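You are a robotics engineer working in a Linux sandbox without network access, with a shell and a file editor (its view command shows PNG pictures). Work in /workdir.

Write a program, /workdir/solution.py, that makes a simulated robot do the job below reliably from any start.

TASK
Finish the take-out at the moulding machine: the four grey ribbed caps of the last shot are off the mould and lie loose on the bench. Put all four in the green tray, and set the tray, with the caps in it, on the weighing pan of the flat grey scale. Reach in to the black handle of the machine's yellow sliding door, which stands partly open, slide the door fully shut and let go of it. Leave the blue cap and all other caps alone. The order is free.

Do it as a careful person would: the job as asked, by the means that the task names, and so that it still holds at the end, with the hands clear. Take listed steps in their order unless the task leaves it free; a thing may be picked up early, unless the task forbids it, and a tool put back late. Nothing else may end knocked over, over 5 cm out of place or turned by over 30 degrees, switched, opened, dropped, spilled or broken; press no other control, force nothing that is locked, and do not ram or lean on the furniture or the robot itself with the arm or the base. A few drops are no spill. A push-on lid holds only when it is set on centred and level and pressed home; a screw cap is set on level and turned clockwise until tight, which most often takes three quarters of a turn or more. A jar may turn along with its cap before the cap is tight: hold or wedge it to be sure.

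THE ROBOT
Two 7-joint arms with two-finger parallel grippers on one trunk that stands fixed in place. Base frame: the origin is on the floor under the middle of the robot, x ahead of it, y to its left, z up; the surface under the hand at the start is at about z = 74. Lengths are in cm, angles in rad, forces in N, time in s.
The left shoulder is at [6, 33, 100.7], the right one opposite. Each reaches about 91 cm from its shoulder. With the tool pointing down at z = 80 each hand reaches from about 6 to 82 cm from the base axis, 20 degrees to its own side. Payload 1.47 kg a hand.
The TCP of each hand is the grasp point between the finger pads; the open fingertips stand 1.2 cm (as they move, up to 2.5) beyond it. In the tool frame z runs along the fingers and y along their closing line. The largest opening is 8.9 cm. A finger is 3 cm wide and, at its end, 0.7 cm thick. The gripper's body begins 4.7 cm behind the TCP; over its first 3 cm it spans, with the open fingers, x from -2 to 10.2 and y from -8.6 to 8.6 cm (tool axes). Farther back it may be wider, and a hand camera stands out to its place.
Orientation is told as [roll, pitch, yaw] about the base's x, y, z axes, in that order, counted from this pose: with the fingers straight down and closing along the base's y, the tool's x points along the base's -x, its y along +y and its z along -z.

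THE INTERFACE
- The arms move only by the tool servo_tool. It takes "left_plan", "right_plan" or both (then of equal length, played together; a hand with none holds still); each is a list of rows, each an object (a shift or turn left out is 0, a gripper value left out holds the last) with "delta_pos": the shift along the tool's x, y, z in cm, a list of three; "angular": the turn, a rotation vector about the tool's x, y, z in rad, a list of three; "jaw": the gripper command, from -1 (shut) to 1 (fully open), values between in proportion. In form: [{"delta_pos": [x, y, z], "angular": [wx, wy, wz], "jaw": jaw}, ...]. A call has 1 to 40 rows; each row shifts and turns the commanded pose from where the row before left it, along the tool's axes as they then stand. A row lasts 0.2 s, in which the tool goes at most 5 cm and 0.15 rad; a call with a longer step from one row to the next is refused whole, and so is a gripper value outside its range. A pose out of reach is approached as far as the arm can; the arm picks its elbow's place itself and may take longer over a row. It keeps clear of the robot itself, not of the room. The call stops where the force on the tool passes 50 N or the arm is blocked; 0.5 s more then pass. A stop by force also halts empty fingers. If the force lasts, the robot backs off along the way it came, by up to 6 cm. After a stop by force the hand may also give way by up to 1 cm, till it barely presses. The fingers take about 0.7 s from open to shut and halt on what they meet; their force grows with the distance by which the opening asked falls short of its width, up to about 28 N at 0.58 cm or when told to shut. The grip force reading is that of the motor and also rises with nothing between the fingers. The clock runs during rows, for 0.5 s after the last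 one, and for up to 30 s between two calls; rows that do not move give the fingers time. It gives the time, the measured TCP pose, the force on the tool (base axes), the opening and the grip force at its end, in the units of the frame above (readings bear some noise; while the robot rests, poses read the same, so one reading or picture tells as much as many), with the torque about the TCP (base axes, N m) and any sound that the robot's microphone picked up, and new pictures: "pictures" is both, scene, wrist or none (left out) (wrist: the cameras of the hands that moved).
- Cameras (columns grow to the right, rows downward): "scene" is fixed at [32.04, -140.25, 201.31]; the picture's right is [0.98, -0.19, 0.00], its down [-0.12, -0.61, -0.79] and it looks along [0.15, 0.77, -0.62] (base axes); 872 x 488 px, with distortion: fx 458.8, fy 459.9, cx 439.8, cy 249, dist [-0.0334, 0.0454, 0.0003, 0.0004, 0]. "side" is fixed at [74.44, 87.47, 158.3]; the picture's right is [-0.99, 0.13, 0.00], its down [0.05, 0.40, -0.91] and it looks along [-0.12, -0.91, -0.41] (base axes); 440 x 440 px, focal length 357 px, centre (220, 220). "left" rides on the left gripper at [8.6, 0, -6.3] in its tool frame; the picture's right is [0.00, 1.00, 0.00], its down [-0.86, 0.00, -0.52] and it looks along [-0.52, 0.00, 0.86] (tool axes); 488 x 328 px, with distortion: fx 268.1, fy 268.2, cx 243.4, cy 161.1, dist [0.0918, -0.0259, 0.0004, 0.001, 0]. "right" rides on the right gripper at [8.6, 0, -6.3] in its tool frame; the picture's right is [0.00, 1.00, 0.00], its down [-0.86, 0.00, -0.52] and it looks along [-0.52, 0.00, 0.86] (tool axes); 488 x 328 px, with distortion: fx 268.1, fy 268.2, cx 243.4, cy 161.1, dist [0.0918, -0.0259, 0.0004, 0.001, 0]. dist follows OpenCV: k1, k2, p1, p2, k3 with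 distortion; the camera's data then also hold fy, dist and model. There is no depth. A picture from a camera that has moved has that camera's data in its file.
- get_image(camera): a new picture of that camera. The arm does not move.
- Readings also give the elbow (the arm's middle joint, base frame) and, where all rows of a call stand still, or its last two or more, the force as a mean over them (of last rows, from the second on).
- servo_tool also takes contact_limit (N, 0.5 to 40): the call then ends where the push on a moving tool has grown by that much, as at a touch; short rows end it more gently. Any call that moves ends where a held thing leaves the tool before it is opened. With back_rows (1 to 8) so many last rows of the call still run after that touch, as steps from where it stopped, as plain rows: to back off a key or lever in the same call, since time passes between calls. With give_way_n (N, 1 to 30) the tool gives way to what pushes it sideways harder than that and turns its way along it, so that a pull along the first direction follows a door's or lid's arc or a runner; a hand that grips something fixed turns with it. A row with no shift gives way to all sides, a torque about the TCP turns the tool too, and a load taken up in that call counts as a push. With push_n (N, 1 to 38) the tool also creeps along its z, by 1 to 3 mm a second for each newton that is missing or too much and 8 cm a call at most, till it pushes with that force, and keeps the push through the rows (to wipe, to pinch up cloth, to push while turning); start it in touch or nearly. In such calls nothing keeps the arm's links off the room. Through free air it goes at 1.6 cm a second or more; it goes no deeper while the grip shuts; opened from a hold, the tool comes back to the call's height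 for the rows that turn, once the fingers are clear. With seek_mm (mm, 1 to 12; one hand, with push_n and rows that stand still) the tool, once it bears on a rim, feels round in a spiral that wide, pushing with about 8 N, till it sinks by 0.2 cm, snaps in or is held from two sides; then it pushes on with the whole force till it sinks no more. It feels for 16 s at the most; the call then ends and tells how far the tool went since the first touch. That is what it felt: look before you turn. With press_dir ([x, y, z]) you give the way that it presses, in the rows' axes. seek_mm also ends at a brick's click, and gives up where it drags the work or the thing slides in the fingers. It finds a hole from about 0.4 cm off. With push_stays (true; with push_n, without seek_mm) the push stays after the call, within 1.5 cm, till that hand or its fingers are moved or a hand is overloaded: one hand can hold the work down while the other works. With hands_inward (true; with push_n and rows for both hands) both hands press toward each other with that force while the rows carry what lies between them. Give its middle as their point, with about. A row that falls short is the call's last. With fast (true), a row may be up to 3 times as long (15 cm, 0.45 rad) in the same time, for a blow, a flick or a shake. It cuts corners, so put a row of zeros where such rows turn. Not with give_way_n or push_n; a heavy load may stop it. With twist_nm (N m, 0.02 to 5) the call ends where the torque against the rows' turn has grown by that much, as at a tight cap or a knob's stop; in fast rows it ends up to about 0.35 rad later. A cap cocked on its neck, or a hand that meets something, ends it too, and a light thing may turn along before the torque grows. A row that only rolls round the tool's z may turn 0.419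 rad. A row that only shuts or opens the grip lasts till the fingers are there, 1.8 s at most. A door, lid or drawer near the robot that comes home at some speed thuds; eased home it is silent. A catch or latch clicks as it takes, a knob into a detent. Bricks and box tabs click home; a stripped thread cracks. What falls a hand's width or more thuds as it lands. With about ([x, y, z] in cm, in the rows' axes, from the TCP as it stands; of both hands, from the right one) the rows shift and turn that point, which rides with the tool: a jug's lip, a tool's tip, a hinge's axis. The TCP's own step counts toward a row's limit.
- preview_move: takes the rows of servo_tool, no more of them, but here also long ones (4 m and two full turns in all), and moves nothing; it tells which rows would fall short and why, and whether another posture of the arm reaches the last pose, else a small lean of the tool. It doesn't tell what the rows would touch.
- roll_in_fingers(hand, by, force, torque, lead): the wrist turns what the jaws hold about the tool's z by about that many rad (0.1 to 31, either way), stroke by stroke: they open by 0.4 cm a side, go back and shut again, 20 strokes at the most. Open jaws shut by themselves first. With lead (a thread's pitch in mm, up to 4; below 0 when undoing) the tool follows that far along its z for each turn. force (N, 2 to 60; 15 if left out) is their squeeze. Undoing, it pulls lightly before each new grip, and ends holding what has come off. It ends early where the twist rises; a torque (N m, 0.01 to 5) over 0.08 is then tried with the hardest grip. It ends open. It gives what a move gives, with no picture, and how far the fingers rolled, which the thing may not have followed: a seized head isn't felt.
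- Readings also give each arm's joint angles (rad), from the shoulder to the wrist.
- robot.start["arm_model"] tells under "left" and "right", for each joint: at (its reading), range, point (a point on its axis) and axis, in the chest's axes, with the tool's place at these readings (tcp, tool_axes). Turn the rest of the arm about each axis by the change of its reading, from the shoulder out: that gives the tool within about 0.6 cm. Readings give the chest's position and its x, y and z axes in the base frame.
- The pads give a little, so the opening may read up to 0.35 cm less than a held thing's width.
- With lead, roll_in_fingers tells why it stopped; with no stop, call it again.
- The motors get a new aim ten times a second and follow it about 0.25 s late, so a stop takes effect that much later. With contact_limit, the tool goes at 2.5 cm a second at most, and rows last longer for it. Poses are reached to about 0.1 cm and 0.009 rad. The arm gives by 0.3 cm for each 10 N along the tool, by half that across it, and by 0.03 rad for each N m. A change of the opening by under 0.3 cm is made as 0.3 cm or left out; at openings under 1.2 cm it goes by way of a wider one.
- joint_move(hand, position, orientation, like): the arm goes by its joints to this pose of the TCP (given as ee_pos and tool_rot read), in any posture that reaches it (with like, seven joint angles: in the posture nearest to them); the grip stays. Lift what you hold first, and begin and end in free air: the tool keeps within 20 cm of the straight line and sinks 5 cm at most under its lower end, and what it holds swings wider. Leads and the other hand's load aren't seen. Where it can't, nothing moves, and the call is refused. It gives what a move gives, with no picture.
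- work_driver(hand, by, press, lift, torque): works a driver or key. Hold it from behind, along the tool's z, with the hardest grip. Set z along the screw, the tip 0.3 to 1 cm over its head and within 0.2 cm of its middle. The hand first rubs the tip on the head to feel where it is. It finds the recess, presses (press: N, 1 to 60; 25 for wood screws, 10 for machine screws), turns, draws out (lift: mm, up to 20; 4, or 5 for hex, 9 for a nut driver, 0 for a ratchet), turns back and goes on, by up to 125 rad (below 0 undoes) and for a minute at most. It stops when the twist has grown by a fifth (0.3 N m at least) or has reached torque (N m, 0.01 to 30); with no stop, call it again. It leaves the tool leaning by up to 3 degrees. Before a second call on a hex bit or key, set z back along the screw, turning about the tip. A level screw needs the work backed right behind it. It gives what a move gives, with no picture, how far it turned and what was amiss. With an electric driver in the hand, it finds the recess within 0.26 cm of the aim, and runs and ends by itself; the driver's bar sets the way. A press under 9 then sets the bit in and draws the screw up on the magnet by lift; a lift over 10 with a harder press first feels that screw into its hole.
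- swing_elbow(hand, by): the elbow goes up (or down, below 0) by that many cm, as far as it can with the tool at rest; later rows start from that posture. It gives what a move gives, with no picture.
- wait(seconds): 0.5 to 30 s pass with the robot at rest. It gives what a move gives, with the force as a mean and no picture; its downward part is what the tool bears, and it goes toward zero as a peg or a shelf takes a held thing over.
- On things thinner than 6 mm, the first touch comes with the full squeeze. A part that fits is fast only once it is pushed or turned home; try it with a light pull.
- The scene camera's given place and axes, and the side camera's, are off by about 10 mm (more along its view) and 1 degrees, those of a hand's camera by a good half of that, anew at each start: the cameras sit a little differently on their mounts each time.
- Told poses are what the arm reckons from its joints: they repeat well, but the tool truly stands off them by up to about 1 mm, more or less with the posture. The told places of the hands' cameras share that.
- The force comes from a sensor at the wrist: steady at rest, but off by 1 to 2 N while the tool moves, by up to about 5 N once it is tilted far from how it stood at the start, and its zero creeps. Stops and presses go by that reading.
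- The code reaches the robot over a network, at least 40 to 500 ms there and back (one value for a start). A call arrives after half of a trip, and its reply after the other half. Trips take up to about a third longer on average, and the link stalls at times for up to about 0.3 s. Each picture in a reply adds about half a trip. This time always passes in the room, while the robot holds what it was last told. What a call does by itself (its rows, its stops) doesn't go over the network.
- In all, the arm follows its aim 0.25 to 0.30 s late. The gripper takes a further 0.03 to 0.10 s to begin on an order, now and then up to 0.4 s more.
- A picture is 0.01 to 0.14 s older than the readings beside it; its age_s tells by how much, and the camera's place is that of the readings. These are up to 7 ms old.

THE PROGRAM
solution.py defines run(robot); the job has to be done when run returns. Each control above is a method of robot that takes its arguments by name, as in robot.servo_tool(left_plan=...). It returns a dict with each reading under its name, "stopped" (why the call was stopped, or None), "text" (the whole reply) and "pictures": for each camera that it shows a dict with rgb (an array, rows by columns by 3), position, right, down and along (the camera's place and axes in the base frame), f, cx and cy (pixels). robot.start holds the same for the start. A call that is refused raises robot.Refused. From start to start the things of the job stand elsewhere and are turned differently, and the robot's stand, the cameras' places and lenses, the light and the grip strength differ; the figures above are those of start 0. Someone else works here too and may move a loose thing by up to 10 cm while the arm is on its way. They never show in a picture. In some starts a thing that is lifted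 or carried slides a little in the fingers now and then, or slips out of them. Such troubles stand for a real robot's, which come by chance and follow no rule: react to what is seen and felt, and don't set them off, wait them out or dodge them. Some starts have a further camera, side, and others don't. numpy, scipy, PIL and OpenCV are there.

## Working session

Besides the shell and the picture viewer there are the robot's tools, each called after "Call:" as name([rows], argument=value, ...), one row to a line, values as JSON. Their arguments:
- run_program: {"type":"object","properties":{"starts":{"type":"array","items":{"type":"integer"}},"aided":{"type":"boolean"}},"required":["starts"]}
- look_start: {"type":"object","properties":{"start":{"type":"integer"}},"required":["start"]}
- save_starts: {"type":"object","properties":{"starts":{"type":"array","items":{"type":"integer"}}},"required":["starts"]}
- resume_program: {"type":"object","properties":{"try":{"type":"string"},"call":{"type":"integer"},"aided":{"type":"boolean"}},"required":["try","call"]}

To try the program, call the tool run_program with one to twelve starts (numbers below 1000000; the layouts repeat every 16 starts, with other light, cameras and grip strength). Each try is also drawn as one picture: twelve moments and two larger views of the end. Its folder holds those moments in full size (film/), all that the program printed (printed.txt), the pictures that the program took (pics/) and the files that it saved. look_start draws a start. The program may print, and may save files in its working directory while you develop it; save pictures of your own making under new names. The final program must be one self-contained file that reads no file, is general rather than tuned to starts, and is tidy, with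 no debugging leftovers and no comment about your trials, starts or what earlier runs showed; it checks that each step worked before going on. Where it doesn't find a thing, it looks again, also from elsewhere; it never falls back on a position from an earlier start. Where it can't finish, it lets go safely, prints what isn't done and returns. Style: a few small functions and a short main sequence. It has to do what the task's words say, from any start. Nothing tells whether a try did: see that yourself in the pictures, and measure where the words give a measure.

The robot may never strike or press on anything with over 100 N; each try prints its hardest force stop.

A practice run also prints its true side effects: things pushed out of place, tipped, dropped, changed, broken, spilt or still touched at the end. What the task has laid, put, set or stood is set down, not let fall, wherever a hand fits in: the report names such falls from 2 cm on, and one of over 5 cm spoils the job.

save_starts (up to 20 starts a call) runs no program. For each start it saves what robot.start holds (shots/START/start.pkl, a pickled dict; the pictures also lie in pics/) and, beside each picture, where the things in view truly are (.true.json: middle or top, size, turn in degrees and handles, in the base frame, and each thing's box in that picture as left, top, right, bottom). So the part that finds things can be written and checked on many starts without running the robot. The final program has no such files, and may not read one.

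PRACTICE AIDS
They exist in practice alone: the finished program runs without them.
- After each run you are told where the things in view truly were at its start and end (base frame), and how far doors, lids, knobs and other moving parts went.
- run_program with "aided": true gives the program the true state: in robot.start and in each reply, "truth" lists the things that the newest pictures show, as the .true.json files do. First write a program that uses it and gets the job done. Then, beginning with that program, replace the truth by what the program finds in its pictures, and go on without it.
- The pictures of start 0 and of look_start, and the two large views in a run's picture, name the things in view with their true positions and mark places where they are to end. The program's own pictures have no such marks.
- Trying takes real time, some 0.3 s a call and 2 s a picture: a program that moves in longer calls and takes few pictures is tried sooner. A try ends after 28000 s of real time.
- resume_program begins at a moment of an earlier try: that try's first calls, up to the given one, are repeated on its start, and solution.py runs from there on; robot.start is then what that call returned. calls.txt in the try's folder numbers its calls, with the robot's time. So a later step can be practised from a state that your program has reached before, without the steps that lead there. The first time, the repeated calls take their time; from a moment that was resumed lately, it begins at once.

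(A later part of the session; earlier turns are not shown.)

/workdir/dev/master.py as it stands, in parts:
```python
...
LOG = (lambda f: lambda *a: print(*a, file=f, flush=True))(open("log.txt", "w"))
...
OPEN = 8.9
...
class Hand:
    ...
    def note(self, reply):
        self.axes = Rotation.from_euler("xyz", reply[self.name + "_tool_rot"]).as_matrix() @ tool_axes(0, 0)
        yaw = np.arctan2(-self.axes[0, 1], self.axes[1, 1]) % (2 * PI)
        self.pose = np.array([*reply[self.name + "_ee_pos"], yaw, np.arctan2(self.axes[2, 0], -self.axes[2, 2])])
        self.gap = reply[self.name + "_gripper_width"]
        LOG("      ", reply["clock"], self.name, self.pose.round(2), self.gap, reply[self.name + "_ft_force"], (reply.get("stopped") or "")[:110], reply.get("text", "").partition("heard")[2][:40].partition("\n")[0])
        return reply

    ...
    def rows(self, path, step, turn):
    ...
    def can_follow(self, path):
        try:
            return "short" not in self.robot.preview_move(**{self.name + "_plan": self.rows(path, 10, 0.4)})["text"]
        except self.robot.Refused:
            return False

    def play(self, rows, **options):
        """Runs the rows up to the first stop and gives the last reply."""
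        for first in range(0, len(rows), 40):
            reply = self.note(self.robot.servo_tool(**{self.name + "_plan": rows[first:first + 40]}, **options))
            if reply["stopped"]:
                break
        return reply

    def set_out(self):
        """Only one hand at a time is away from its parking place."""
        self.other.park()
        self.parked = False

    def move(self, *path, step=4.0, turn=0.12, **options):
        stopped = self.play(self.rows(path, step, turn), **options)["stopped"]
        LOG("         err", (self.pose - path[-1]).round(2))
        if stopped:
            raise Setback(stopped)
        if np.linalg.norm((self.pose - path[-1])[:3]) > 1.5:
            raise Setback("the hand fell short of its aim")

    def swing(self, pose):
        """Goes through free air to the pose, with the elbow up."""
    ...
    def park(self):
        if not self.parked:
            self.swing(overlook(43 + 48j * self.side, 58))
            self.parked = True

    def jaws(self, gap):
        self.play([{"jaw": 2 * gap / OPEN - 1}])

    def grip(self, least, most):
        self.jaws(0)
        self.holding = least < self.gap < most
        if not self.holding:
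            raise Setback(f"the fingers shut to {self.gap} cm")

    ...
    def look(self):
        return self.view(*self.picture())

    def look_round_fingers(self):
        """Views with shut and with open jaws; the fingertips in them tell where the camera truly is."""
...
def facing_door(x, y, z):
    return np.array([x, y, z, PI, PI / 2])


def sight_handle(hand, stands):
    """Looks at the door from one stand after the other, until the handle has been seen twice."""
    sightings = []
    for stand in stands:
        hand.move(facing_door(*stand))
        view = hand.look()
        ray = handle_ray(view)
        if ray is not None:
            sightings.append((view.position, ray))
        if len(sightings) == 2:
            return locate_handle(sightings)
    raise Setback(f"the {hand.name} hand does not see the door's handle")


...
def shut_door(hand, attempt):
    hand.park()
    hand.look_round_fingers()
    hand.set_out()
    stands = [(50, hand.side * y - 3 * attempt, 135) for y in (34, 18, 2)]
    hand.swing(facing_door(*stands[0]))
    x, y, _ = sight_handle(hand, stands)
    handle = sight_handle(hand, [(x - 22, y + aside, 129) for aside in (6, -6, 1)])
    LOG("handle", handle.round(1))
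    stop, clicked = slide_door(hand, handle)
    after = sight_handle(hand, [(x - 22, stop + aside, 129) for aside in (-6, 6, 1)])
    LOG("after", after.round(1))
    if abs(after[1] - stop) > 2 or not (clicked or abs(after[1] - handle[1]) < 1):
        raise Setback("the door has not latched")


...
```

```bash
cd /workdir && sed -n 20,34p runs/011_start102/calls.txt | cut -c1-700; echo; sed -n 36,44p runs/011_start106/calls.txt | cut -c1-700; for s in 106 102 105 104 109 110 111 114 115 119 123 124; do grep -B2 "^door" runs/011_start$s/log.txt | head -2| cut -c1-100; done
```

```text
20 32.2 s servo_tool
21 38.0 s servo_tool
22 39.7 s servo_tool
23 42.8 s servo_tool
24 45.1 s servo_tool
25 51.1 s servo_tool
26 53.0 s servo_tool
27 53.4 s get_image
28 55.1 s servo_tool
29 55.5 s get_image
30 57.5 s servo_tool
31 57.9 s get_image
32 59.8 s servo_tool
33 60.2 s get_image
34 63.8 s joint_move

36 52.3 s servo_tool
37 53.9 s servo_tool
38 55.6 s servo_tool
39 61.5 s servo_tool
40 63.1 s servo_tool
41 63.3 s get_image
42 64.9 s servo_tool
43 65.0 s get_image
44 68.2 s joint_move
       52.3 right [ 90.38 -14.21 121.96   3.14   1.57] 3.64 [-2.0, -2.0, 0.5]  
       53.9 right [ 90.39 -14.95 121.96   3.14   1.57] 3.64 [-7.9, -8.1, 0.5] stopped in row 3 (righ
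       39.7 left [ 90.3   35.96 122.06   3.14   1.57] 3.64 [-3.1, -3.3, -0.5]  
       42.8 left [ 90.31  32.37 122.07   3.16   1.57] 3.64 [10.3, 7.7, 2.1]  
       35.6 left [ 90.3   35.83 122.01   3.14   1.57] 3.64 [-2.3, -1.3, -0.3]  
       38.5 left [ 90.33  32.35 122.     3.15   1.57] 3.64 [8.1, 9.8, 1.0]  
       32.0 left [ 90.57  35.77 121.38   3.14   1.57] 3.63 [-2.6, 0.6, 0.8]  
       42.0 left [ 90.61  15.77 121.38   3.16   1.57] 3.63 [0.7, 2.1, 1.2] stopped in row 24 (left h
       60.3 right [ 90.28 -13.99 122.32   3.14   1.57] 3.64 [-3.4, 2.2, -0.1]  
       70.6 right [ 90.37 -34.06 122.4    3.16   1.58] 3.64 [-4.0, 1.6, 0.1] stopped in row 24 (righ
       50.2 right [ 90.58 -19.16 122.3    3.14   1.57] 3.64 [-2.0, -3.7, -0.2]  
       60.3 right [ 90.66 -39.18 122.31   3.17   1.57] 3.64 [-6.8, -0.5, 0.9] stopped in row 25 (rig
       38.3 left [ 90.43  35.84 122.12   3.15   1.57] 3.63 [1.5, -2.0, 0.2]  
       48.5 left [ 90.45  15.86 122.12   3.18   1.57] 3.63 [-0.4, 0.0, 0.0] stopped in row 24 (left 
       47.7 right [ 90.5  -14.19 121.99   3.14   1.57] 3.64 [2.2, -0.8, 3.4]  
       57.8 right [ 90.52 -34.1  121.97   3.18   1.57] 3.64 [1.4, 0.4, 4.3] stopped in row 25 (right
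       53.6 right [ 90.58 -19.2  122.09   3.14   1.57] 3.65 [-5.6, -1.0, 1.8]  
       63.8 right [ 90.58 -39.19 122.09   3.17   1.57] 3.65 [-7.5, 2.1, 1.7] stopped in row 25 (righ
       51.6 right [ 90.57 -19.14 121.88   3.14   1.57] 3.64 [2.8, 1.2, -0.3]  
       61.8 right [ 90.59 -39.14 121.87   3.16   1.57] 3.64 [1.2, 0.5, -0.1] stopped in row 25 (righ
       34.5 left [ 90.16  35.86 121.98   3.15   1.57] 3.64 [3.9, 3.5, 0.9]  
       44.4 left [ 90.23  15.85 121.96   3.18   1.56] 3.64 [-4.6, 2.7, 0.3] stopped in row 24 (left 
       50.7 right [ 90.38 -24.25 122.23   3.14   1.57] 3.64 [-5.1, -5.5, 0.7]  
       60.8 right [ 90.45 -44.28 122.26   3.18   1.57] 3.64 [-3.9, -1.1, 1.6] stopped in row 24 (rig
```

```bash
cd /workdir && cp dev/master.py solution.py && cat >> solution.py <<'EOF'


def run(robot):
    for name, side in (("left", 1), ("right", -1)):
        hand = Hand(robot, name, side)
        if hand.pose[0] > 85:
            print(robot.start[name + "_joint angles"], robot.start[name + "_elbow"])
            print(robot.preview_move(**{name + "_plan": hand.rows([hand.pose - [0, 20, 0, 0, 0]], 1.0, 0.12)})["text"])
            for k in range(3):
                reply = hand.play(hand.rows([hand.pose - [0, 39, 0, 0, 0]], 1.0, 0.12), contact_limit=25)
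                print("\n".join(l for l in reply["text"].split("\n") if not l.startswith(("left" if name == "right" else "right", "chest"))))
                if "click" in reply["text"]:
                    break
EOF
```

```text
(no output)
```

Call:
resume_program(try="011_start102", call=22)

```text
start 102: the program ran to its end; ended at 46 s after 4 calls; force stops 0; side effects: safety door is still touched; picture: runs/012_start102/film.png
truly, at the start (base frame, cm): moulded cap from the upper near mould core middle [27.7, 49.7, 75.3], turned -15.0 degrees; green cap tray middle [49.0, 35.0, 75.7], turned -90.0 degrees; moulded cap from the upper far mould core middle [28.6, 13.9, 75.3], turned -111.0 degrees; moulded cap from the lower near mould core middle [34.5, -3.7, 75.3], turned 64.0 degrees; moulded cap from the lower far mould core middle [21.4, 3.8, 75.3], turned 55.0 degrees; bench scale pan top [52.8, 3.0, 75.8], turned -90.0 degrees; yellow safety door middle [95.6, 83.6, 151.0], slid to 20.0 (shut 0.0, open 82.0)
truly, at the end (base frame, cm): moulded cap from the upper near mould core middle [27.7, 49.7, 75.3], turned -15.0 degrees; green cap tray middle [49.0, 35.0, 75.7], turned -90.0 degrees; moulded cap from the upper far mould core middle [28.6, 13.9, 75.3], turned -111.0 degrees; moulded cap from the lower near mould core middle [34.5, -3.7, 75.3], turned 64.0 degrees; moulded cap from the lower far mould core middle [21.4, 3.8, 75.3], turned 55.0 degrees; bench scale pan top [52.8, 3.0, 75.8], turned -90.0 degrees; yellow safety door middle [95.6, 78.3, 151.0], slid to 14.64 (shut 0.0, open 82.0); cycle start key middle [94.8, 3.6, 124.5], slid to -0.0 (shut 0.0, open 0.2); semi-auto key middle [94.8, 3.6, 126.6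], slid to -0.0 (shut 0.0, open 0.2); mould open key middle [94.8, 3.6, 128.6], slid to -0.0 (shut 0.0, open 0.2); nozzle in key middle [94.8, 3.6, 130.6], slid to -0.0 (shut 0.0, open 0.2); lube key middle [94.8, 3.6, 132.7], slid to -0.0 (shut 0.0, open 0.2); power off button middle [94.5, 2.9, 112.6], slid to -0.0 (shut 0.0, open 0.3); temperature minus key middle [94.8, 3.6, 134.8], slid to -0.0 (shut 0.0, open 0.2); emergency stop button middle [93.1, 0.4, 121.0], slid to 0.0 (shut 0.0, open 0.6); dose minus key middle [94.8, 3.6, 136.8], slid to -0.0 (shut 0.0, open 0.2)
truly, parts that move: yellow safety door slides from 0 (shut) to 820 (open) mm: 200 at the start, 146.4 to 200 on the way, 146.4 at the end; mould open key slides from 0 (shut) to 2 (open) mm: -0 at the start, -0 to -0 on the way, -0 at the end; nozzle in key slides from 0 (shut) to 2 (open) mm: -0 at the start, -0 to -0 on the way, -0 at the end; semi-auto key slides from 0 (shut) to 2 (open) mm: -0 at the start, -0 to -0 on the way, -0 at the end; lube key slides from 0 (shut) to 2 (open) mm: -0 at the start, -0 to -0 on the way, -0 at the end; cycle start key slides from 0 (shut) to 2 (open) mm: -0 at the start, -0 to -0 on the way, -0 at the end; temperature minus key slides from 0 (shut) to 2 (open) mm: -0 at the start, -0 to -0 on the way, -0 at the end; dose minus key slides from 0 (shut) to 2 (open) mm: -0 at the start, -0 to -0 on the way, -0 at the end
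[2.927, -0.853, -2.574, 0.991, 0.567, -0.311, -0.97] [31.02, 35.58, 116.59]
left hand would fall short: row 6, 8, 10, 14, 15, 16, 17, 18, 19, 20, 21 (row 6: joint 1 at its end (1 is at the shoulder); short by 1.0 cm and 0.0 rad; another posture of the arm reaches the last pose)
clock: 43.1
left_ee_pos: [90.31, 32.26, 122.06]
left_tool_rot: [-2.552, 1.566, 0.604]
left_ft_force: [12.2, 6.4, 2.7]
left_moment: [0.05, -0.36, 0.58]
left_gripper_width: 3.64
left_grip_force: 28.1
left_joint angles: [3.07, -0.904, -2.581, 0.792, 1.007, -0.335, -1.435]
left_elbow: [31.9, 32.0, 115.3]
left hand out of reach, approached as far as the arm can: row 6 (row 6: joint 1 at its end (1 is at the shoulder); short by 1.0 cm and 0.0 rad)
left joints allow a turn about the tool's z of: [1.92, -4.887]
clock: 44.7
left_ee_pos: [90.28, 31.52, 122.08]
left_tool_rot: [-2.951, 1.56, 0.202]
left_ft_force: [27.3, 6.9, 8.1]
left_moment: [0.14, 0.02, 0.34]
left_gripper_width: 3.64
left_grip_force: 28.2
left_joint angles: [3.065, -0.941, -2.463, 0.726, 1.065, -0.365, -1.606]
left_elbow: [32.29, 31.71, 114.7]
left hand out of reach, approached as far as the arm can: row 2 (row 2: joint 1 at its end (1 is at the shoulder); short by 1.0 cm and 0.0 rad)
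left joints allow a turn about the tool's z of: [1.92, -5.061]
clock: 46.2
left_ee_pos: [90.21, 30.62, 122.03]
left_tool_rot: [-3.012, 1.558, 0.138]
left_ft_force: [28.8, 6.8, 8.6]
left_moment: [0.11, -0.02, 0.37]
left_gripper_width: 3.64
left_grip_force: 27.9
left_joint angles: [3.075, -0.949, -2.435, 0.716, 1.061, -0.384, -1.63]
left_elbow: [32.31, 31.32, 114.51]
left hand out of reach, approached as far as the arm can: row 2 (row 2: joint 1 at its end (1 is at the shoulder); short by 1.0 cm and 0.0 rad)
left joints allow a turn about the tool's z of: [1.745, -5.061]
```

Call:
resume_program(try="011_start106", call=36)

```text
start 106: the program ran to its end; ended at 58 s after 4 calls; force stops 0; side effects: safety door is still touched; picture: runs/013_start106/film.png
truly, at the start (base frame, cm): moulded cap from the upper near mould core middle [22.3, -6.5, 75.3], turned -33.0 degrees; green cap tray middle [47.9, -5.6, 75.7], turned 93.0 degrees; moulded cap from the upper far mould core middle [26.2, -18.9, 75.3], turned 0.0 degrees; moulded cap from the lower near mould core middle [47.1, -33.1, 75.3], turned 168.0 degrees; moulded cap from the lower far mould core middle [25.7, -48.6, 75.3], turned -146.0 degrees; bench scale pan top [52.8, -47.0, 75.8], turned -90.0 degrees; yellow safety door middle [95.6, 33.6, 151.0], slid to 20.0 (shut 0.0, open 82.0)
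truly, at the end (base frame, cm): moulded cap from the upper near mould core middle [22.3, -6.5, 75.3], turned -33.0 degrees; green cap tray middle [47.9, -5.6, 75.7], turned 93.0 degrees; moulded cap from the upper far mould core middle [26.2, -18.9, 75.3], turned 0.0 degrees; moulded cap from the lower near mould core middle [47.1, -33.1, 75.3], turned 168.0 degrees; moulded cap from the lower far mould core middle [25.7, -48.6, 75.3], turned -146.0 degrees; bench scale pan top [52.8, -47.0, 75.8], turned -90.0 degrees; yellow safety door middle [95.6, 30.9, 151.0], slid to 17.28 (shut 0.0, open 82.0); cycle start key middle [94.8, -46.4, 124.5], slid to -0.0 (shut 0.0, open 0.2); semi-auto key middle [94.8, -46.4, 126.6], slid to -0.0 (shut 0.0, open 0.2); mould open key middle [94.8, -46.4, 128.6], slid to -0.0 (shut 0.0, open 0.2); nozzle in key middle [94.8, -46.4, 130.6], slid to -0.0 (shut 0.0, open 0.2); lube key middle [94.8, -46.4, 132.7], slid to -0.0 (shut 0.0, open 0.2); power off button middle [94.5, -47.2, 112.6], slid to -0.0 (shut 0.0, open 0.3); manual mode key middle [94.8, -48.5, 126.6], slid to -0.0 (shut 0.0, open 0.2); temperature minus key middle [94.8, -46.4, 134.8], slid to -0.0 (shut 0.0, open 0.2); mould close key middle [94.8, -48.5, 128.6], slid to -0.0 (shut 0.0, open 0.2)
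truly, parts that move: yellow safety door slides from 0 (shut) to 820 (open) mm: 200 at the start, 172.8 to 200 on the way, 172.8 at the end; mould open key slides from 0 (shut) to 2 (open) mm: -0 at the start, -0 to -0 on the way, -0 at the end; nozzle in key slides from 0 (shut) to 2 (open) mm: -0 at the start, -0 to -0 on the way, -0 at the end; semi-auto key slides from 0 (shut) to 2 (open) mm: -0 at the start, -0 to -0 on the way, -0 at the end; lube key slides from 0 (shut) to 2 (open) mm: -0 at the start, -0 to -0 on the way, -0 at the end; cycle start key slides from 0 (shut) to 2 (open) mm: -0 at the start, -0 to -0 on the way, -0 at the end; temperature minus key slides from 0 (shut) to 2 (open) mm: -0 at the start, -0 to -0 on the way, -0 at the end; dose minus key slides from 0 (shut) to 2 (open) mm: -0 at the start, -0 to -0 on the way, -0 at the end
[0.63, 1.216, -1.19, 0.689, 1.131, 0.049, -0.073] [31.62, -20.4, 108.97]
every row is in reach
clock: 54.0
right_ee_pos: [90.38, -14.87, 121.98]
right_tool_rot: [0.0, 1.571, -3.14]
right_ft_force: [-6.3, -6.8, 0.3]
right_moment: [0.03, 0.02, -0.02]
right_gripper_width: 3.64
right_grip_force: 28.0
right_joint angles: [0.625, 1.199, -1.147, 0.7, 1.133, 0.033, -0.119]
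right_elbow: [31.62, -20.51, 109.3]
right joints allow a turn about the tool's z of: [3.142, -4.538]
stopped in row 3 (right hand): the force on the tool changed by as much as was asked; the commanded pose now lies on the row's line, as far along as the tool got
clock: 55.9
right_ee_pos: [90.39, -15.85, 121.96]
right_tool_rot: [-0.026, 1.571, 3.114]
right_ft_force: [-7.9, -9.1, 0.5]
right_moment: [0.08, 0.07, 0.22]
right_gripper_width: 3.64
right_grip_force: 28.3
right_joint angles: [0.618, 1.175, -1.084, 0.717, 1.141, 0.009, -0.188]
right_elbow: [31.49, -20.59, 109.8]
right joints allow a turn about the tool's z of: [3.316, -4.538]
stopped in row 4 (right hand): the force on the tool changed by as much as was asked; the commanded pose now lies on the row's line, as far along as the tool got
clock: 57.9
right_ee_pos: [90.38, -16.9, 121.97]
right_tool_rot: [-0.183, 1.571, 2.957]
right_ft_force: [-5.6, -9.0, 0.4]
right_moment: [-0.01, 0.22, 0.1]
right_gripper_width: 3.64
right_grip_force: 28.0
right_joint angles: [0.604, 1.141, -1.004, 0.733, 1.152, -0.017, -0.278]
right_elbow: [31.4, -20.9, 110.3]
right joints allow a turn about the tool's z of: [3.316, -4.538]
stopped in row 4 (right hand): the force on the tool changed by as much as was asked; the commanded pose now lies on the row's line, as far along as the tool got
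```

```bash
cd /workdir && python3 - <<'EOF'
s=open('dev/master.py').read()
s=s.replace("        hand.move(facing_door(*stand))\n","        hand.swing(facing_door(*stand))\n").replace("    hand.swing(facing_door(*stands[0]))\n","")
open('dev/master.py','w').write(s)
s+='''

def run(robot):
    left, right = hands = Hand(robot, "left", 1), Hand(robot, "right", -1)
    left.other, right.other = right, left
    for hand in hands:
        hand.park(); hand.look_round_fingers(); hand.set_out()
        try:
            x, y, _ = sight_handle(hand, [(50, hand.side * y, 135) for y in (34, 18, 2)])
            break
        except Setback: pass
    handle = sight_handle(hand, [(x - 22, y + aside, 129) for aside in (6, -6, 1)])
    J = lambda r: (r[hand.name + "_joint angles"], r[hand.name + "_ft_force"])
    for tilt in (0, 0.25, 0.45):
        hold = facing_door(*handle) + [0, 0, 0, 0, tilt]
        hand.swing(hold - [22, 0, 0, 0, 0])
        LOG("tilt", tilt, J(robot.wait(seconds=0.5)))
        if not hand.can_follow([hold, hold - [0, 22, 0, 0, 0]]): LOG("no"); continue
        hand.move(hold - [12, 0, 0, 0, 0]); hand.move(hold, step=0.5, contact_limit=10); hand.grip(2.5, 5)
        LOG("held", J(robot.wait(seconds=0.5)))
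        hand.look()
        for limit in (12, 15, 18, 22, 26, 30):
            y0 = hand.pose[1]
            r = hand.play(hand.rows([hand.pose - [0, 39, 0, 0, 0]], 0.3, 0.12), contact_limit=limit)
            LOG("limit", limit, round(y0 - hand.pose[1], 1), J(r), "click" in r["text"], "reach" in r["text"])
            if "click" in r["text"]: break
        hand.play(hand.rows([hold], 0.5, 0.12))
        hand.holding = False
        hand.jaws(OPEN)
        hand.play(hand.rows([hand.pose - [22, 0, 0, 0, 0]], 2, 0.12))
'''
open('solution.py','w').write(s)
EOF
```

```text
(no output)
```

Call:
run_program(starts=[102,106,124])

```text
start 102: the program ran to its end; ended at 198 s after 72 calls; force stops 0; side effects: none; picture: runs/014_start102/film.png
truly, at the start (base frame, cm): moulded cap from the upper near mould core middle [27.7, 49.7, 75.3], turned -15.0 degrees; green cap tray middle [49.0, 35.0, 75.7], turned -90.0 degrees; moulded cap from the upper far mould core middle [28.6, 13.9, 75.3], turned -111.0 degrees; moulded cap from the lower near mould core middle [34.5, -3.7, 75.3], turned 64.0 degrees; moulded cap from the lower far mould core middle [21.4, 3.8, 75.3], turned 55.0 degrees; bench scale pan top [52.8, 3.0, 75.8], turned -90.0 degrees; yellow safety door middle [95.6, 83.6, 151.0], slid to 20.0 (shut 0.0, open 82.0)
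truly, at the end (base frame, cm): moulded cap from the upper near mould core middle [27.7, 49.7, 75.3], turned -15.0 degrees; green cap tray middle [49.0, 35.0, 75.7], turned -90.0 degrees; moulded cap from the upper far mould core middle [28.6, 13.9, 75.3], turned -111.0 degrees; moulded cap from the lower near mould core middle [34.5, -3.7, 75.3], turned 64.0 degrees; moulded cap from the lower far mould core middle [21.4, 3.8, 75.3], turned 55.0 degrees; bench scale pan top [52.8, 3.0, 75.8], turned -90.0 degrees; yellow safety door middle [95.6, 82.6, 151.0], slid to 18.96 (shut 0.0, open 82.0); cycle start key middle [94.8, 3.6, 124.5], slid to -0.0 (shut 0.0, open 0.2); semi-auto key middle [94.8, 3.6, 126.6], slid to -0.0 (shut 0.0, open 0.2); mould open key middle [94.8, 3.6, 128.6], slid to -0.0 (shut 0.0, open 0.2); nozzle in key middle [94.8, 3.6, 130.6], slid to -0.0 (shut 0.0, open 0.2); lube key middle [94.8, 3.6, 132.7], slid to -0.0 (shut 0.0, open 0.2); power off button middle [94.5, 2.9, 112.6], slid to -0.0 (shut 0.0, open 0.3); emergency stop button middle [93.1, 0.4, 121.0], slid to 0.0 (shut 0.0, open 0.6); temperature minus key middle [94.8, 3.6, 134.8], slid to -0.0 (shut 0.0, open 0.2); dose minus key middle [94.8, 3.6, 136.8], slid to -0.0 (shut 0.0, open 0.2)
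truly, parts that move: yellow safety door slides from 0 (shut) to 820 (open) mm: 200 at the start, 0 to 200 on the way, 189.6 at the end; mould open key slides from 0 (shut) to 2 (open) mm: -0 at the start, -0 to -0 on the way, -0 at the end; nozzle in key slides from 0 (shut) to 2 (open) mm: -0 at the start, -0 to -0 on the way, -0 at the end; semi-auto key slides from 0 (shut) to 2 (open) mm: -0 at the start, -0 to -0 on the way, -0 at the end; lube key slides from 0 (shut) to 2 (open) mm: -0 at the start, -0 to -0 on the way, -0 at the end; cycle start key slides from 0 (shut) to 2 (open) mm: -0 at the start, -0 to -0 on the way, -0 at the end; temperature minus key slides from 0 (shut) to 2 (open) mm: -0 at the start, -0 to -0 on the way, -0 at the end; dose minus key slides from 0 (shut) to 2 (open) mm: -0 at the start, -0 to -0 on the way, -0 at the end

start 106: the program ran to its end; ended at 46 s after 36 calls; force stops 0; side effects: none; picture: runs/014_start106/film.png
truly, at the start (base frame, cm): moulded cap from the upper near mould core middle [22.3, -6.5, 75.3], turned -33.0 degrees; green cap tray middle [47.9, -5.6, 75.7], turned 93.0 degrees; moulded cap from the upper far mould core middle [26.2, -18.9, 75.3], turned 0.0 degrees; moulded cap from the lower near mould core middle [47.1, -33.1, 75.3], turned 168.0 degrees; moulded cap from the lower far mould core middle [25.7, -48.6, 75.3], turned -146.0 degrees; bench scale pan top [52.8, -47.0, 75.8], turned -90.0 degrees; yellow safety door middle [95.6, 33.6, 151.0], slid to 20.0 (shut 0.0, open 82.0)
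truly, at the end (base frame, cm): moulded cap from the upper near mould core middle [22.3, -6.5, 75.3], turned -33.0 degrees; green cap tray middle [47.9, -5.6, 75.7], turned 93.0 degrees; moulded cap from the upper far mould core middle [26.2, -18.9, 75.3], turned 0.0 degrees; moulded cap from the lower near mould core middle [47.1, -33.1, 75.3], turned 168.0 degrees; moulded cap from the lower far mould core middle [25.7, -48.6, 75.3], turned -146.0 degrees; bench scale pan top [52.8, -47.0, 75.8], turned -90.0 degrees; yellow safety door middle [95.6, 33.6, 151.0], slid to 20.0 (shut 0.0, open 82.0); cycle start key middle [94.8, -46.4, 124.5], slid to -0.0 (shut 0.0, open 0.2); semi-auto key middle [94.8, -46.4, 126.6], slid to -0.0 (shut 0.0, open 0.2); mould open key middle [94.8, -46.4, 128.6], slid to -0.0 (shut 0.0, open 0.2); nozzle in key middle [94.8, -46.4, 130.6], slid to -0.0 (shut 0.0, open 0.2); lube key middle [94.8, -46.4, 132.7], slid to -0.0 (shut 0.0, open 0.2); power off button middle [94.5, -47.2, 112.6], slid to -0.0 (shut 0.0, open 0.3); emergency stop button middle [93.1, -49.7, 121.0], slid to 0.0 (shut 0.0, open 0.6); manual mode key middle [94.8, -48.5, 126.6], slid to -0.0 (shut 0.0, open 0.2); temperature minus key middle [94.8, -46.4, 134.8], slid to -0.0 (shut 0.0, open 0.2)
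truly, parts that move: yellow safety door slides from 0 (shut) to 820 (open) mm: 200 at the start, 200 to 200 on the way, 200 at the end; mould open key slides from 0 (shut) to 2 (open) mm: -0 at the start, -0 to -0 on the way, -0 at the end; nozzle in key slides from 0 (shut) to 2 (open) mm: -0 at the start, -0 to -0 on the way, -0 at the end; semi-auto key slides from 0 (shut) to 2 (open) mm: -0 at the start, -0 to -0 on the way, -0 at the end; lube key slides from 0 (shut) to 2 (open) mm: -0 at the start, -0 to -0 on the way, -0 at the end; cycle start key slides from 0 (shut) to 2 (open) mm: -0 at the start, -0 to -0 on the way, -0 at the end; temperature minus key slides from 0 (shut) to 2 (open) mm: -0 at the start, -0 to -0 on the way, -0 at the end; dose minus key slides from 0 (shut) to 2 (open) mm: -0 at the start, -0 to -0 on the way, -0 at the end

start 124: the program ran to its end; ended at 110 s after 60 calls; force stops 0; side effects: none; picture: runs/014_start124/film.png
truly, at the start (base frame, cm): moulded cap from the upper near mould core middle [27.8, -5.2, 75.3], turned -80.0 degrees; green cap tray middle [54.8, -2.2, 75.7], turned -52.0 degrees; moulded cap from the upper far mould core middle [43.5, -25.6, 75.3], turned -97.0 degrees; moulded cap from the lower near mould core middle [28.1, -41.6, 75.3], turned 98.0 degrees; moulded cap from the lower far mould core middle [39.5, -70.8, 75.3], turned -104.0 degrees; bench scale pan top [52.8, -57.0, 75.8], turned -90.0 degrees; yellow safety door middle [95.6, 23.6, 151.0], slid to 20.0 (shut 0.0, open 82.0)
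truly, at the end (base frame, cm): moulded cap from the upper near mould core middle [27.8, -5.2, 75.3], turned -80.0 degrees; green cap tray middle [54.8, -2.2, 75.7], turned -52.0 degrees; moulded cap from the upper far mould core middle [43.5, -25.6, 75.3], turned -97.0 degrees; moulded cap from the lower near mould core middle [28.1, -41.6, 75.3], turned 98.0 degrees; moulded cap from the lower far mould core middle [39.5, -70.8, 75.3], turned -104.0 degrees; bench scale pan top [52.8, -57.0, 75.8], turned -90.0 degrees; yellow safety door middle [95.6, 22.5, 151.0], slid to 18.86 (shut 0.0, open 82.0); cycle start key middle [94.8, -56.4, 124.5], slid to -0.0 (shut 0.0, open 0.2); semi-auto key middle [94.8, -56.4, 126.6], slid to -0.0 (shut 0.0, open 0.2); mould open key middle [94.8, -56.4, 128.6], slid to -0.0 (shut 0.0, open 0.2); nozzle in key middle [94.8, -56.4, 130.6], slid to -0.0 (shut 0.0, open 0.2); lube key middle [94.8, -56.4, 132.7], slid to -0.0 (shut 0.0, open 0.2); power off button middle [94.5, -57.1, 112.6], slid to -0.0 (shut 0.0, open 0.3); emergency stop button middle [93.1, -59.6, 121.0], slid to 0.0 (shut 0.0, open 0.6); temperature minus key middle [94.8, -56.4, 134.8], slid to -0.0 (shut 0.0, open 0.2); manual mode key middle [94.8, -58.5, 126.6], slid to -0.0 (shut 0.0, open 0.2)
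truly, parts that move: yellow safety door slides from 0 (shut) to 820 (open) mm: 200 at the start, -0 to 200 on the way, 188.6 at the end; mould open key slides from 0 (shut) to 2 (open) mm: -0 at the start, -0 to -0 on the way, -0 at the end; nozzle in key slides from 0 (shut) to 2 (open) mm: -0 at the start, -0 to -0 on the way, -0 at the end; semi-auto key slides from 0 (shut) to 2 (open) mm: -0 at the start, -0 to -0 on the way, -0 at the end; lube key slides from 0 (shut) to 2 (open) mm: -0 at the start, -0 to -0 on the way, -0 at the end; cycle start key slides from 0 (shut) to 2 (open) mm: -0 at the start, -0 to -0 on the way, -0 at the end; temperature minus key slides from 0 (shut) to 2 (open) mm: -0 at the start, -0 to -0 on the way, -0 at the end; dose minus key slides from 0 (shut) to 2 (open) mm: -0 at the start, -0 to -0 on the way, -0 at the end
```

```bash
cd /workdir && for s in 102 106 124; do echo "== $s"; grep -v "^   " runs/014_start$s/log.txt | cut -c1-200; done
```

```text
== 102
tilt 0 ([-0.161, 0.044, 0.059, 2.208, -0.159, -0.686, 0.124], [-0.5, -2.3, -0.6])
held ([-0.11, 0.82, 0.099, 1.051, -0.141, -0.298, 0.061], [0.3, -1.9, -0.4])
limit 12 0.0 ([-0.096, 0.82, 0.079, 1.049, -0.126, -0.298, 0.061], [-3.1, -4.3, -0.3]) False False
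limit 15 0.5 ([-0.075, 0.819, 0.054, 1.051, -0.105, -0.3, 0.059], [-1.1, -7.3, 0.0]) False False
limit 18 19.4 ([0.576, 1.077, -0.902, 0.826, 0.485, -0.086, 0.278], [2.8, -3.6, 1.8]) True False
tilt 0.25 ([-0.112, 0.223, 0.024, 2.168, -0.103, -1.07, 0.066], [-1.0, -2.3, -0.2])
held ([-0.066, 1.021, 0.056, 0.867, -0.106, -0.576, 0.054], [-6.2, -11.2, -0.2])
limit 12 -0.1 ([-0.051, 1.019, 0.038, 0.867, -0.063, -0.574, 0.026], [-4.3, -1.8, -0.2]) False False
limit 15 8.1 ([0.155, 1.058, -0.084, 0.796, 0.274, -0.55, -0.199], [1.1, -5.7, -0.2]) False False
limit 18 4.9 ([0.276, 1.169, -0.216, 0.593, 0.56, -0.464, -0.367], [9.1, -9.8, 3.8]) False False
limit 22 0.0 ([0.286, 1.203, -0.278, 0.539, 0.614, -0.445, -0.363], [5.8, -5.2, 3.4]) False False
limit 26 6.1 ([0.508, 1.426, -1.562, 0.613, 0.953, -0.169, 0.545], [6.2, -4.5, 3.1]) True False
tilt 0.45 ([-0.054, 0.391, -0.024, 2.063, -0.066, -1.339, 0.058], [-0.9, -2.8, -0.4])
held ([-0.19, 1.531, 1.782, 0.531, -0.993, -0.433, -0.84], [-6.5, -10.0, -0.1])
limit 12 0.0 ([-0.176, 1.532, 1.808, 0.52, -0.988, -0.435, -0.871], [3.3, -2.3, 0.7]) False False
limit 15 0.0 ([-0.162, 1.529, 1.808, 0.504, -0.974, -0.438, -0.888], [3.6, -0.7, 0.1]) False False
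limit 18 0.2 ([-0.159, 1.52, 1.775, 0.497, -0.949, -0.445, -0.878], [5.3, -3.0, 1.2]) False False
limit 22 13.8 ([0.271, 1.653, 3.084, 0.667, -1.014, -0.3, -2.204], [11.6, -7.7, 3.3]) False False
limit 26 0.8 ([0.274, 1.628, 3.053, 0.632, -0.997, -0.318, -2.189], [12.9, -7.4, 1.8]) False False
limit 30 1.3 ([0.295, 1.602, 3.074, 0.597, -0.99, -0.318, -2.215], [3.4, -5.8, 0.6]) False False
== 106
tilt 0 ([1.393, 0.754, -1.037, 1.232, -1.121, 0.445, 1.772], [0.0, -0.4, -0.6])
no
tilt 0.25 ([1.496, 0.948, -1.293, 1.258, -1.381, 0.44, 2.244], [-0.3, -0.3, -0.3])
no
tilt 0.45 ([1.511, 1.107, -1.408, 1.251, -1.511, 0.529, 2.525], [-0.3, -0.3, -0.5])
no
== 124
tilt 0 ([0.351, 0.079, -0.061, 2.14, 0.456, -0.696, -0.353], [-2.5, -0.7, 0.2])
held ([0.323, 0.888, -0.309, 0.942, 0.541, -0.239, -0.288], [-1.0, -0.7, 0.3])
limit 12 0.0 ([0.307, 0.883, -0.279, 0.946, 0.524, -0.246, -0.293], [0.6, 2.0, 0.3]) False False
limit 15 0.3 ([0.284, 0.878, -0.237, 0.951, 0.496, -0.253, -0.298], [-2.1, -2.5, 0.6]) False False
limit 18 19.7 ([-0.452, 0.932, 0.663, 0.974, -0.162, -0.202, -0.356], [-3.4, 2.1, 1.3]) True False
tilt 0.25 ([0.433, -0.077, -0.243, 2.075, -2.868, 0.709, 2.869], [-3.4, -0.7, 0.3])
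no
tilt 0.45 ([0.433, -0.014, -0.239, 2.155, -2.946, 1.037, 2.951], [-4.1, -1.0, 0.4])
no
```

```bash
cd /workdir && python3 - <<'EOF'
s=open('dev/master.py').read()
s=s.replace('''reply[self.name + "_ft_force"], (reply''','''reply[self.name + "_ft_force"], np.round(reply[self.name + "_joint angles"], 1), (reply''')
s=s.replace('''        except self.robot.Refused:
            self.play(self.rows([pose], 4.0, 0.12))''','''        except self.robot.Refused as refusal:
            LOG("  REFUSED", pose.round(2), refusal)
            self.play(self.rows([pose], 4.0, 0.12))''')
open('dev/master.py','w').write(s)
s+='''

def run(robot):
    left, right = hands = Hand(robot, "left", 1), Hand(robot, "right", -1)
    left.other, right.other = right, left
    import pickle; pickle.dump(robot.start["arm_model"], open("model.pkl", "wb"))
    for hand in hands:
        hand.park(); hand.look_round_fingers(); hand.set_out()
        try:
            x, y, _ = sight_handle(hand, [(50, hand.side * y, 135) for y in (34, 18, 2)])
            break
        except Setback: pass
    handle = sight_handle(hand, [(x - 22, y + aside, 129) for aside in (6, -6, 1)])
    hold = facing_door(*handle)
    hand.swing(hold - [22, 0, 0, 0, 0])
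    hand.park()
    hand.swing(hold - [22, 0, 0, 0, 0])
    LOG(robot.preview_move(**{hand.name + "_plan": hand.rows([hold, hold - [0, 22, 0, 0, 0]], 10, .4)})["text"])
'''
open('solution.py','w').write(s)
EOF
```

```text
(no output)
```

Call:
run_program(starts=[106])

```text
start 106: the program ran to its end; ended at 45 s after 31 calls; force stops 0; side effects: none; picture: runs/015_start106/film.png
truly, at the start (base frame, cm): moulded cap from the upper near mould core middle [22.3, -6.5, 75.3], turned -33.0 degrees; green cap tray middle [47.9, -5.6, 75.7], turned 93.0 degrees; moulded cap from the upper far mould core middle [26.2, -18.9, 75.3], turned 0.0 degrees; moulded cap from the lower near mould core middle [47.1, -33.1, 75.3], turned 168.0 degrees; moulded cap from the lower far mould core middle [25.7, -48.6, 75.3], turned -146.0 degrees; bench scale pan top [52.8, -47.0, 75.8], turned -90.0 degrees; yellow safety door middle [95.6, 33.6, 151.0], slid to 20.0 (shut 0.0, open 82.0)
truly, at the end (base frame, cm): moulded cap from the upper near mould core middle [22.3, -6.5, 75.3], turned -33.0 degrees; green cap tray middle [47.9, -5.6, 75.7], turned 93.0 degrees; moulded cap from the upper far mould core middle [26.2, -18.9, 75.3], turned 0.0 degrees; moulded cap from the lower near mould core middle [47.1, -33.1, 75.3], turned 168.0 degrees; moulded cap from the lower far mould core middle [25.7, -48.6, 75.3], turned -146.0 degrees; bench scale pan top [52.8, -47.0, 75.8], turned -90.0 degrees; yellow safety door middle [95.6, 33.6, 151.0], slid to 20.0 (shut 0.0, open 82.0); cycle start key middle [94.8, -46.4, 124.5], slid to -0.0 (shut 0.0, open 0.2); semi-auto key middle [94.8, -46.4, 126.6], slid to -0.0 (shut 0.0, open 0.2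); mould open key middle [94.8, -46.4, 128.6], slid to -0.0 (shut 0.0, open 0.2); nozzle in key middle [94.8, -46.4, 130.6], slid to -0.0 (shut 0.0, open 0.2); lube key middle [94.8, -46.4, 132.7], slid to -0.0 (shut 0.0, open 0.2); power off button middle [94.5, -47.2, 112.6], slid to -0.0 (shut 0.0, open 0.3); emergency stop button middle [93.1, -49.7, 121.0], slid to 0.0 (shut 0.0, open 0.6); manual mode key middle [94.8, -48.5, 126.6], slid to -0.0 (shut 0.0, open 0.2); temperature minus key middle [94.8, -46.4, 134.8], slid to -0.0 (shut 0.0, open 0.2)
truly, parts that move: yellow safety door slides from 0 (shut) to 820 (open) mm: 200 at the start, 200 to 200 on the way, 200 at the end; mould open key slides from 0 (shut) to 2 (open) mm: -0 at the start, -0 to -0 on the way, -0 at the end; nozzle in key slides from 0 (shut) to 2 (open) mm: -0 at the start, -0 to -0 on the way, -0 at the end; semi-auto key slides from 0 (shut) to 2 (open) mm: -0 at the start, -0 to -0 on the way, -0 at the end; lube key slides from 0 (shut) to 2 (open) mm: -0 at the start, -0 to -0 on the way, -0 at the end; cycle start key slides from 0 (shut) to 2 (open) mm: -0 at the start, -0 to -0 on the way, -0 at the end; temperature minus key slides from 0 (shut) to 2 (open) mm: -0 at the start, -0 to -0 on the way, -0 at the end; dose minus key slides from 0 (shut) to 2 (open) mm: -0 at the start, -0 to -0 on the way, -0 at the end
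```

```bash
cd /workdir && cat runs/015_start106/log.txt | cut -c1-260 | uniq -f1; python3 -c "
import pickle;m=pickle.load(open('runs/015_start106/model.pkl','rb'));print(m['right'])"
```

```text
       0.0 left [ 32.67  32.97 122.94   0.     0.  ] 8.87 [0.0, 0.0, 0.0] [-1.2 -0.8  0.5  1.7  0.4  2.1  2.5]  
       0.0 right [ 20.72 -24.44 133.17   6.28   0.  ] 8.87 [0.0, 0.0, 0.0] [ 1.  -0.5 -0.2  1.3 -0.1  2.3 -2.4]  
       4.0 left [ 38.88  48.01 122.16   3.14   0.54] 8.87 [-0.2, 0.1, -0.2] [-0.  -0.7 -0.3  2.1 -0.1  1.2 -0.3]  
       5.2 left [ 38.88  48.   122.17   3.14   0.54] 8.87 [-0.2, 0.1, -0.1] [-0.  -0.7 -0.3  2.1 -0.1  1.2 -0.3]  
       6.7 left [ 38.88  48.   122.17   3.14   0.54] 0.0 [-0.2, 0.0, 0.0] [-0.  -0.7 -0.3  2.1 -0.1  1.2 -0.3]  
       8.3 left [ 38.88  48.   122.17   3.14   0.54] 8.87 [-0.1, 0.0, -0.1] [-0.  -0.7 -0.3  2.1 -0.1  1.2 -0.3]  
       11.8 right [ 38.9  -48.02 122.17   3.14   0.54] 8.87 [-0.1, 0.2, 0.4] [-0.1 -0.7 -0.3  2.1 -0.   1.2 -0.3]  
       12.9 right [ 38.9  -48.   122.17   3.14   0.54] 8.87 [0.0, 0.2, 0.4] [-0.1 -0.7 -0.3  2.1 -0.   1.2 -0.3]  
       15.9 left [ 49.94  33.98 135.06   3.14   1.57] 8.87 [-0.4, 0.1, -0.7] [ 0.8 -0.7 -0.2  2.2  1.5 -0.6 -1.6]  
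       17.0 left [ 49.94  33.98 135.02   3.14   1.57] 8.87 [-0.4, 0.1, -0.6] [ 0.8 -0.7 -0.2  2.2  1.5 -0.6 -1.6]  
       21.0 left [ 49.94  18.02 135.     3.14   1.57] 8.87 [0.0, -0.4, -0.2] [-0.4 -0.8  0.4  2.3 -0.7 -0.1  1. ]  
       22.1 left [ 50.03  18.03 134.99   3.14   1.57] 8.87 [-0.3, -0.3, -0.2] [-0.4 -0.8  0.4  2.3 -0.7 -0.1  1. ]  
       23.7 left [ 50.02   1.97 134.97   3.15   1.57] 8.87 [0.0, -0.1, -0.4] [-0.5 -0.7  0.9  2.  -0.9  0.3  1.4]  
       24.9 left [ 50.01   2.03 134.98   3.14   1.57] 8.87 [0.0, 0.1, -0.2] [-0.5 -0.7  0.8  2.  -0.9  0.3  1.4]  
       28.5 left [ 68.38  -8.2  129.06   3.14   1.57] 8.87 [-0.1, -0.2, -0.3] [ 1.5  0.6 -1.2  1.3 -1.1  0.3  1.6]  
       29.6 left [ 68.41  -8.17 129.02   3.14   1.57] 8.87 [-0.2, -0.3, -0.3] [ 1.5  0.6 -1.2  1.3 -1.1  0.3  1.6]  
  REFUSED [ 68.45 -20.17 129.     3.14   1.57] it found no way there; nothing moved
       31.5 left [ 68.46 -20.18 128.9    3.14   1.57] 8.87 [0.0, -0.3, -0.7] [ 1.   1.  -0.8  0.5 -0.6  0.7  1.2]  
       32.7 left [ 68.48 -20.16 128.94   3.14   1.57] 8.87 [-0.3, -0.3, -0.5] [ 1.   1.  -0.8  0.5 -0.6  0.7  1.2]  
       34.7 left [ 68.46 -14.26 121.76   3.14   1.57] 8.87 [-0.3, -0.4, -0.4] [ 1.4  0.8 -1.1  1.2 -1.1  0.4  1.8]  
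       35.8 left [ 68.47 -14.26 121.79   3.14   1.57] 8.87 [-0.2, -0.3, -0.5] [ 1.4  0.8 -1.1  1.2 -1.1  0.4  1.8]  
       39.0 left [ 38.88  47.94 122.19   3.14   0.55] 8.87 [-0.2, 0.0, 0.0] [ 0.  -0.8 -0.3  2.1 -0.1  1.2 -0.3]  
       40.1 left [ 38.91  48.   122.19   3.14   0.55] 8.87 [-0.2, -0.1, -0.1] [ 0.  -0.8 -0.3  2.1 -0.1  1.2 -0.3]  
       43.5 left [ 68.48 -14.33 121.83   3.14   1.57] 8.87 [-0.4, -0.3, -0.5] [ 1.4  0.8 -1.   1.2 -1.1  0.4  1.8]  
       44.6 left [ 68.5  -14.23 121.83   3.14   1.57] 8.87 [-0.4, -0.3, -0.2] [ 1.4  0.8 -1.   1.2 -1.1  0.4  1.8]  
left hand would fall short: row 2, 3, 4, 5, 6 (row 2: the arm is stretched; short by 4.9 cm and 0.0 rad; no clear posture reaches the last pose from here)
{'at': [0.98943, -0.5428, -0.16214, 1.33273, -0.11729, 2.34293, -2.37225], 'range': [[-3.05433, 3.05433], [-2.02458, 2.05949], [-3.05433, 3.05433], [-0.05236, 3.15905], [-3.05433, 3.05433], [-1.65806, 3.10669], [-3.05433, 3.05433]], 'point': [[6.0, -33.0, 0.0], [6.0, -33.0, 0.0], [-2.31, -45.65, 25.09], [0.83, -42.41, 27.77], [15.24, -29.72, 57.17], [15.24, -29.72, 57.17], [20.71, -24.44, 47.46]], 'axis': [[0.0, 0.0, 1.0], [-0.8357, 0.5491, 0.0], [-0.2836, -0.4317, 0.8563], [-0.7489, 0.6574, 0.0833], [0.5151, 0.4984, 0.6973], [-0.695, 0.719, -0.0005], [0.0, -0.0007, -1.0]], 'slides': [False, False, False, False, False, False, False], 'tcp': [20.71, -24.45, 32.48], 'tool_axes': [[-1.0, 0.0009, 0.0], [0.0009, 1.0, -0.0007], [0.0, -0.0007, -1.0]]}
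```

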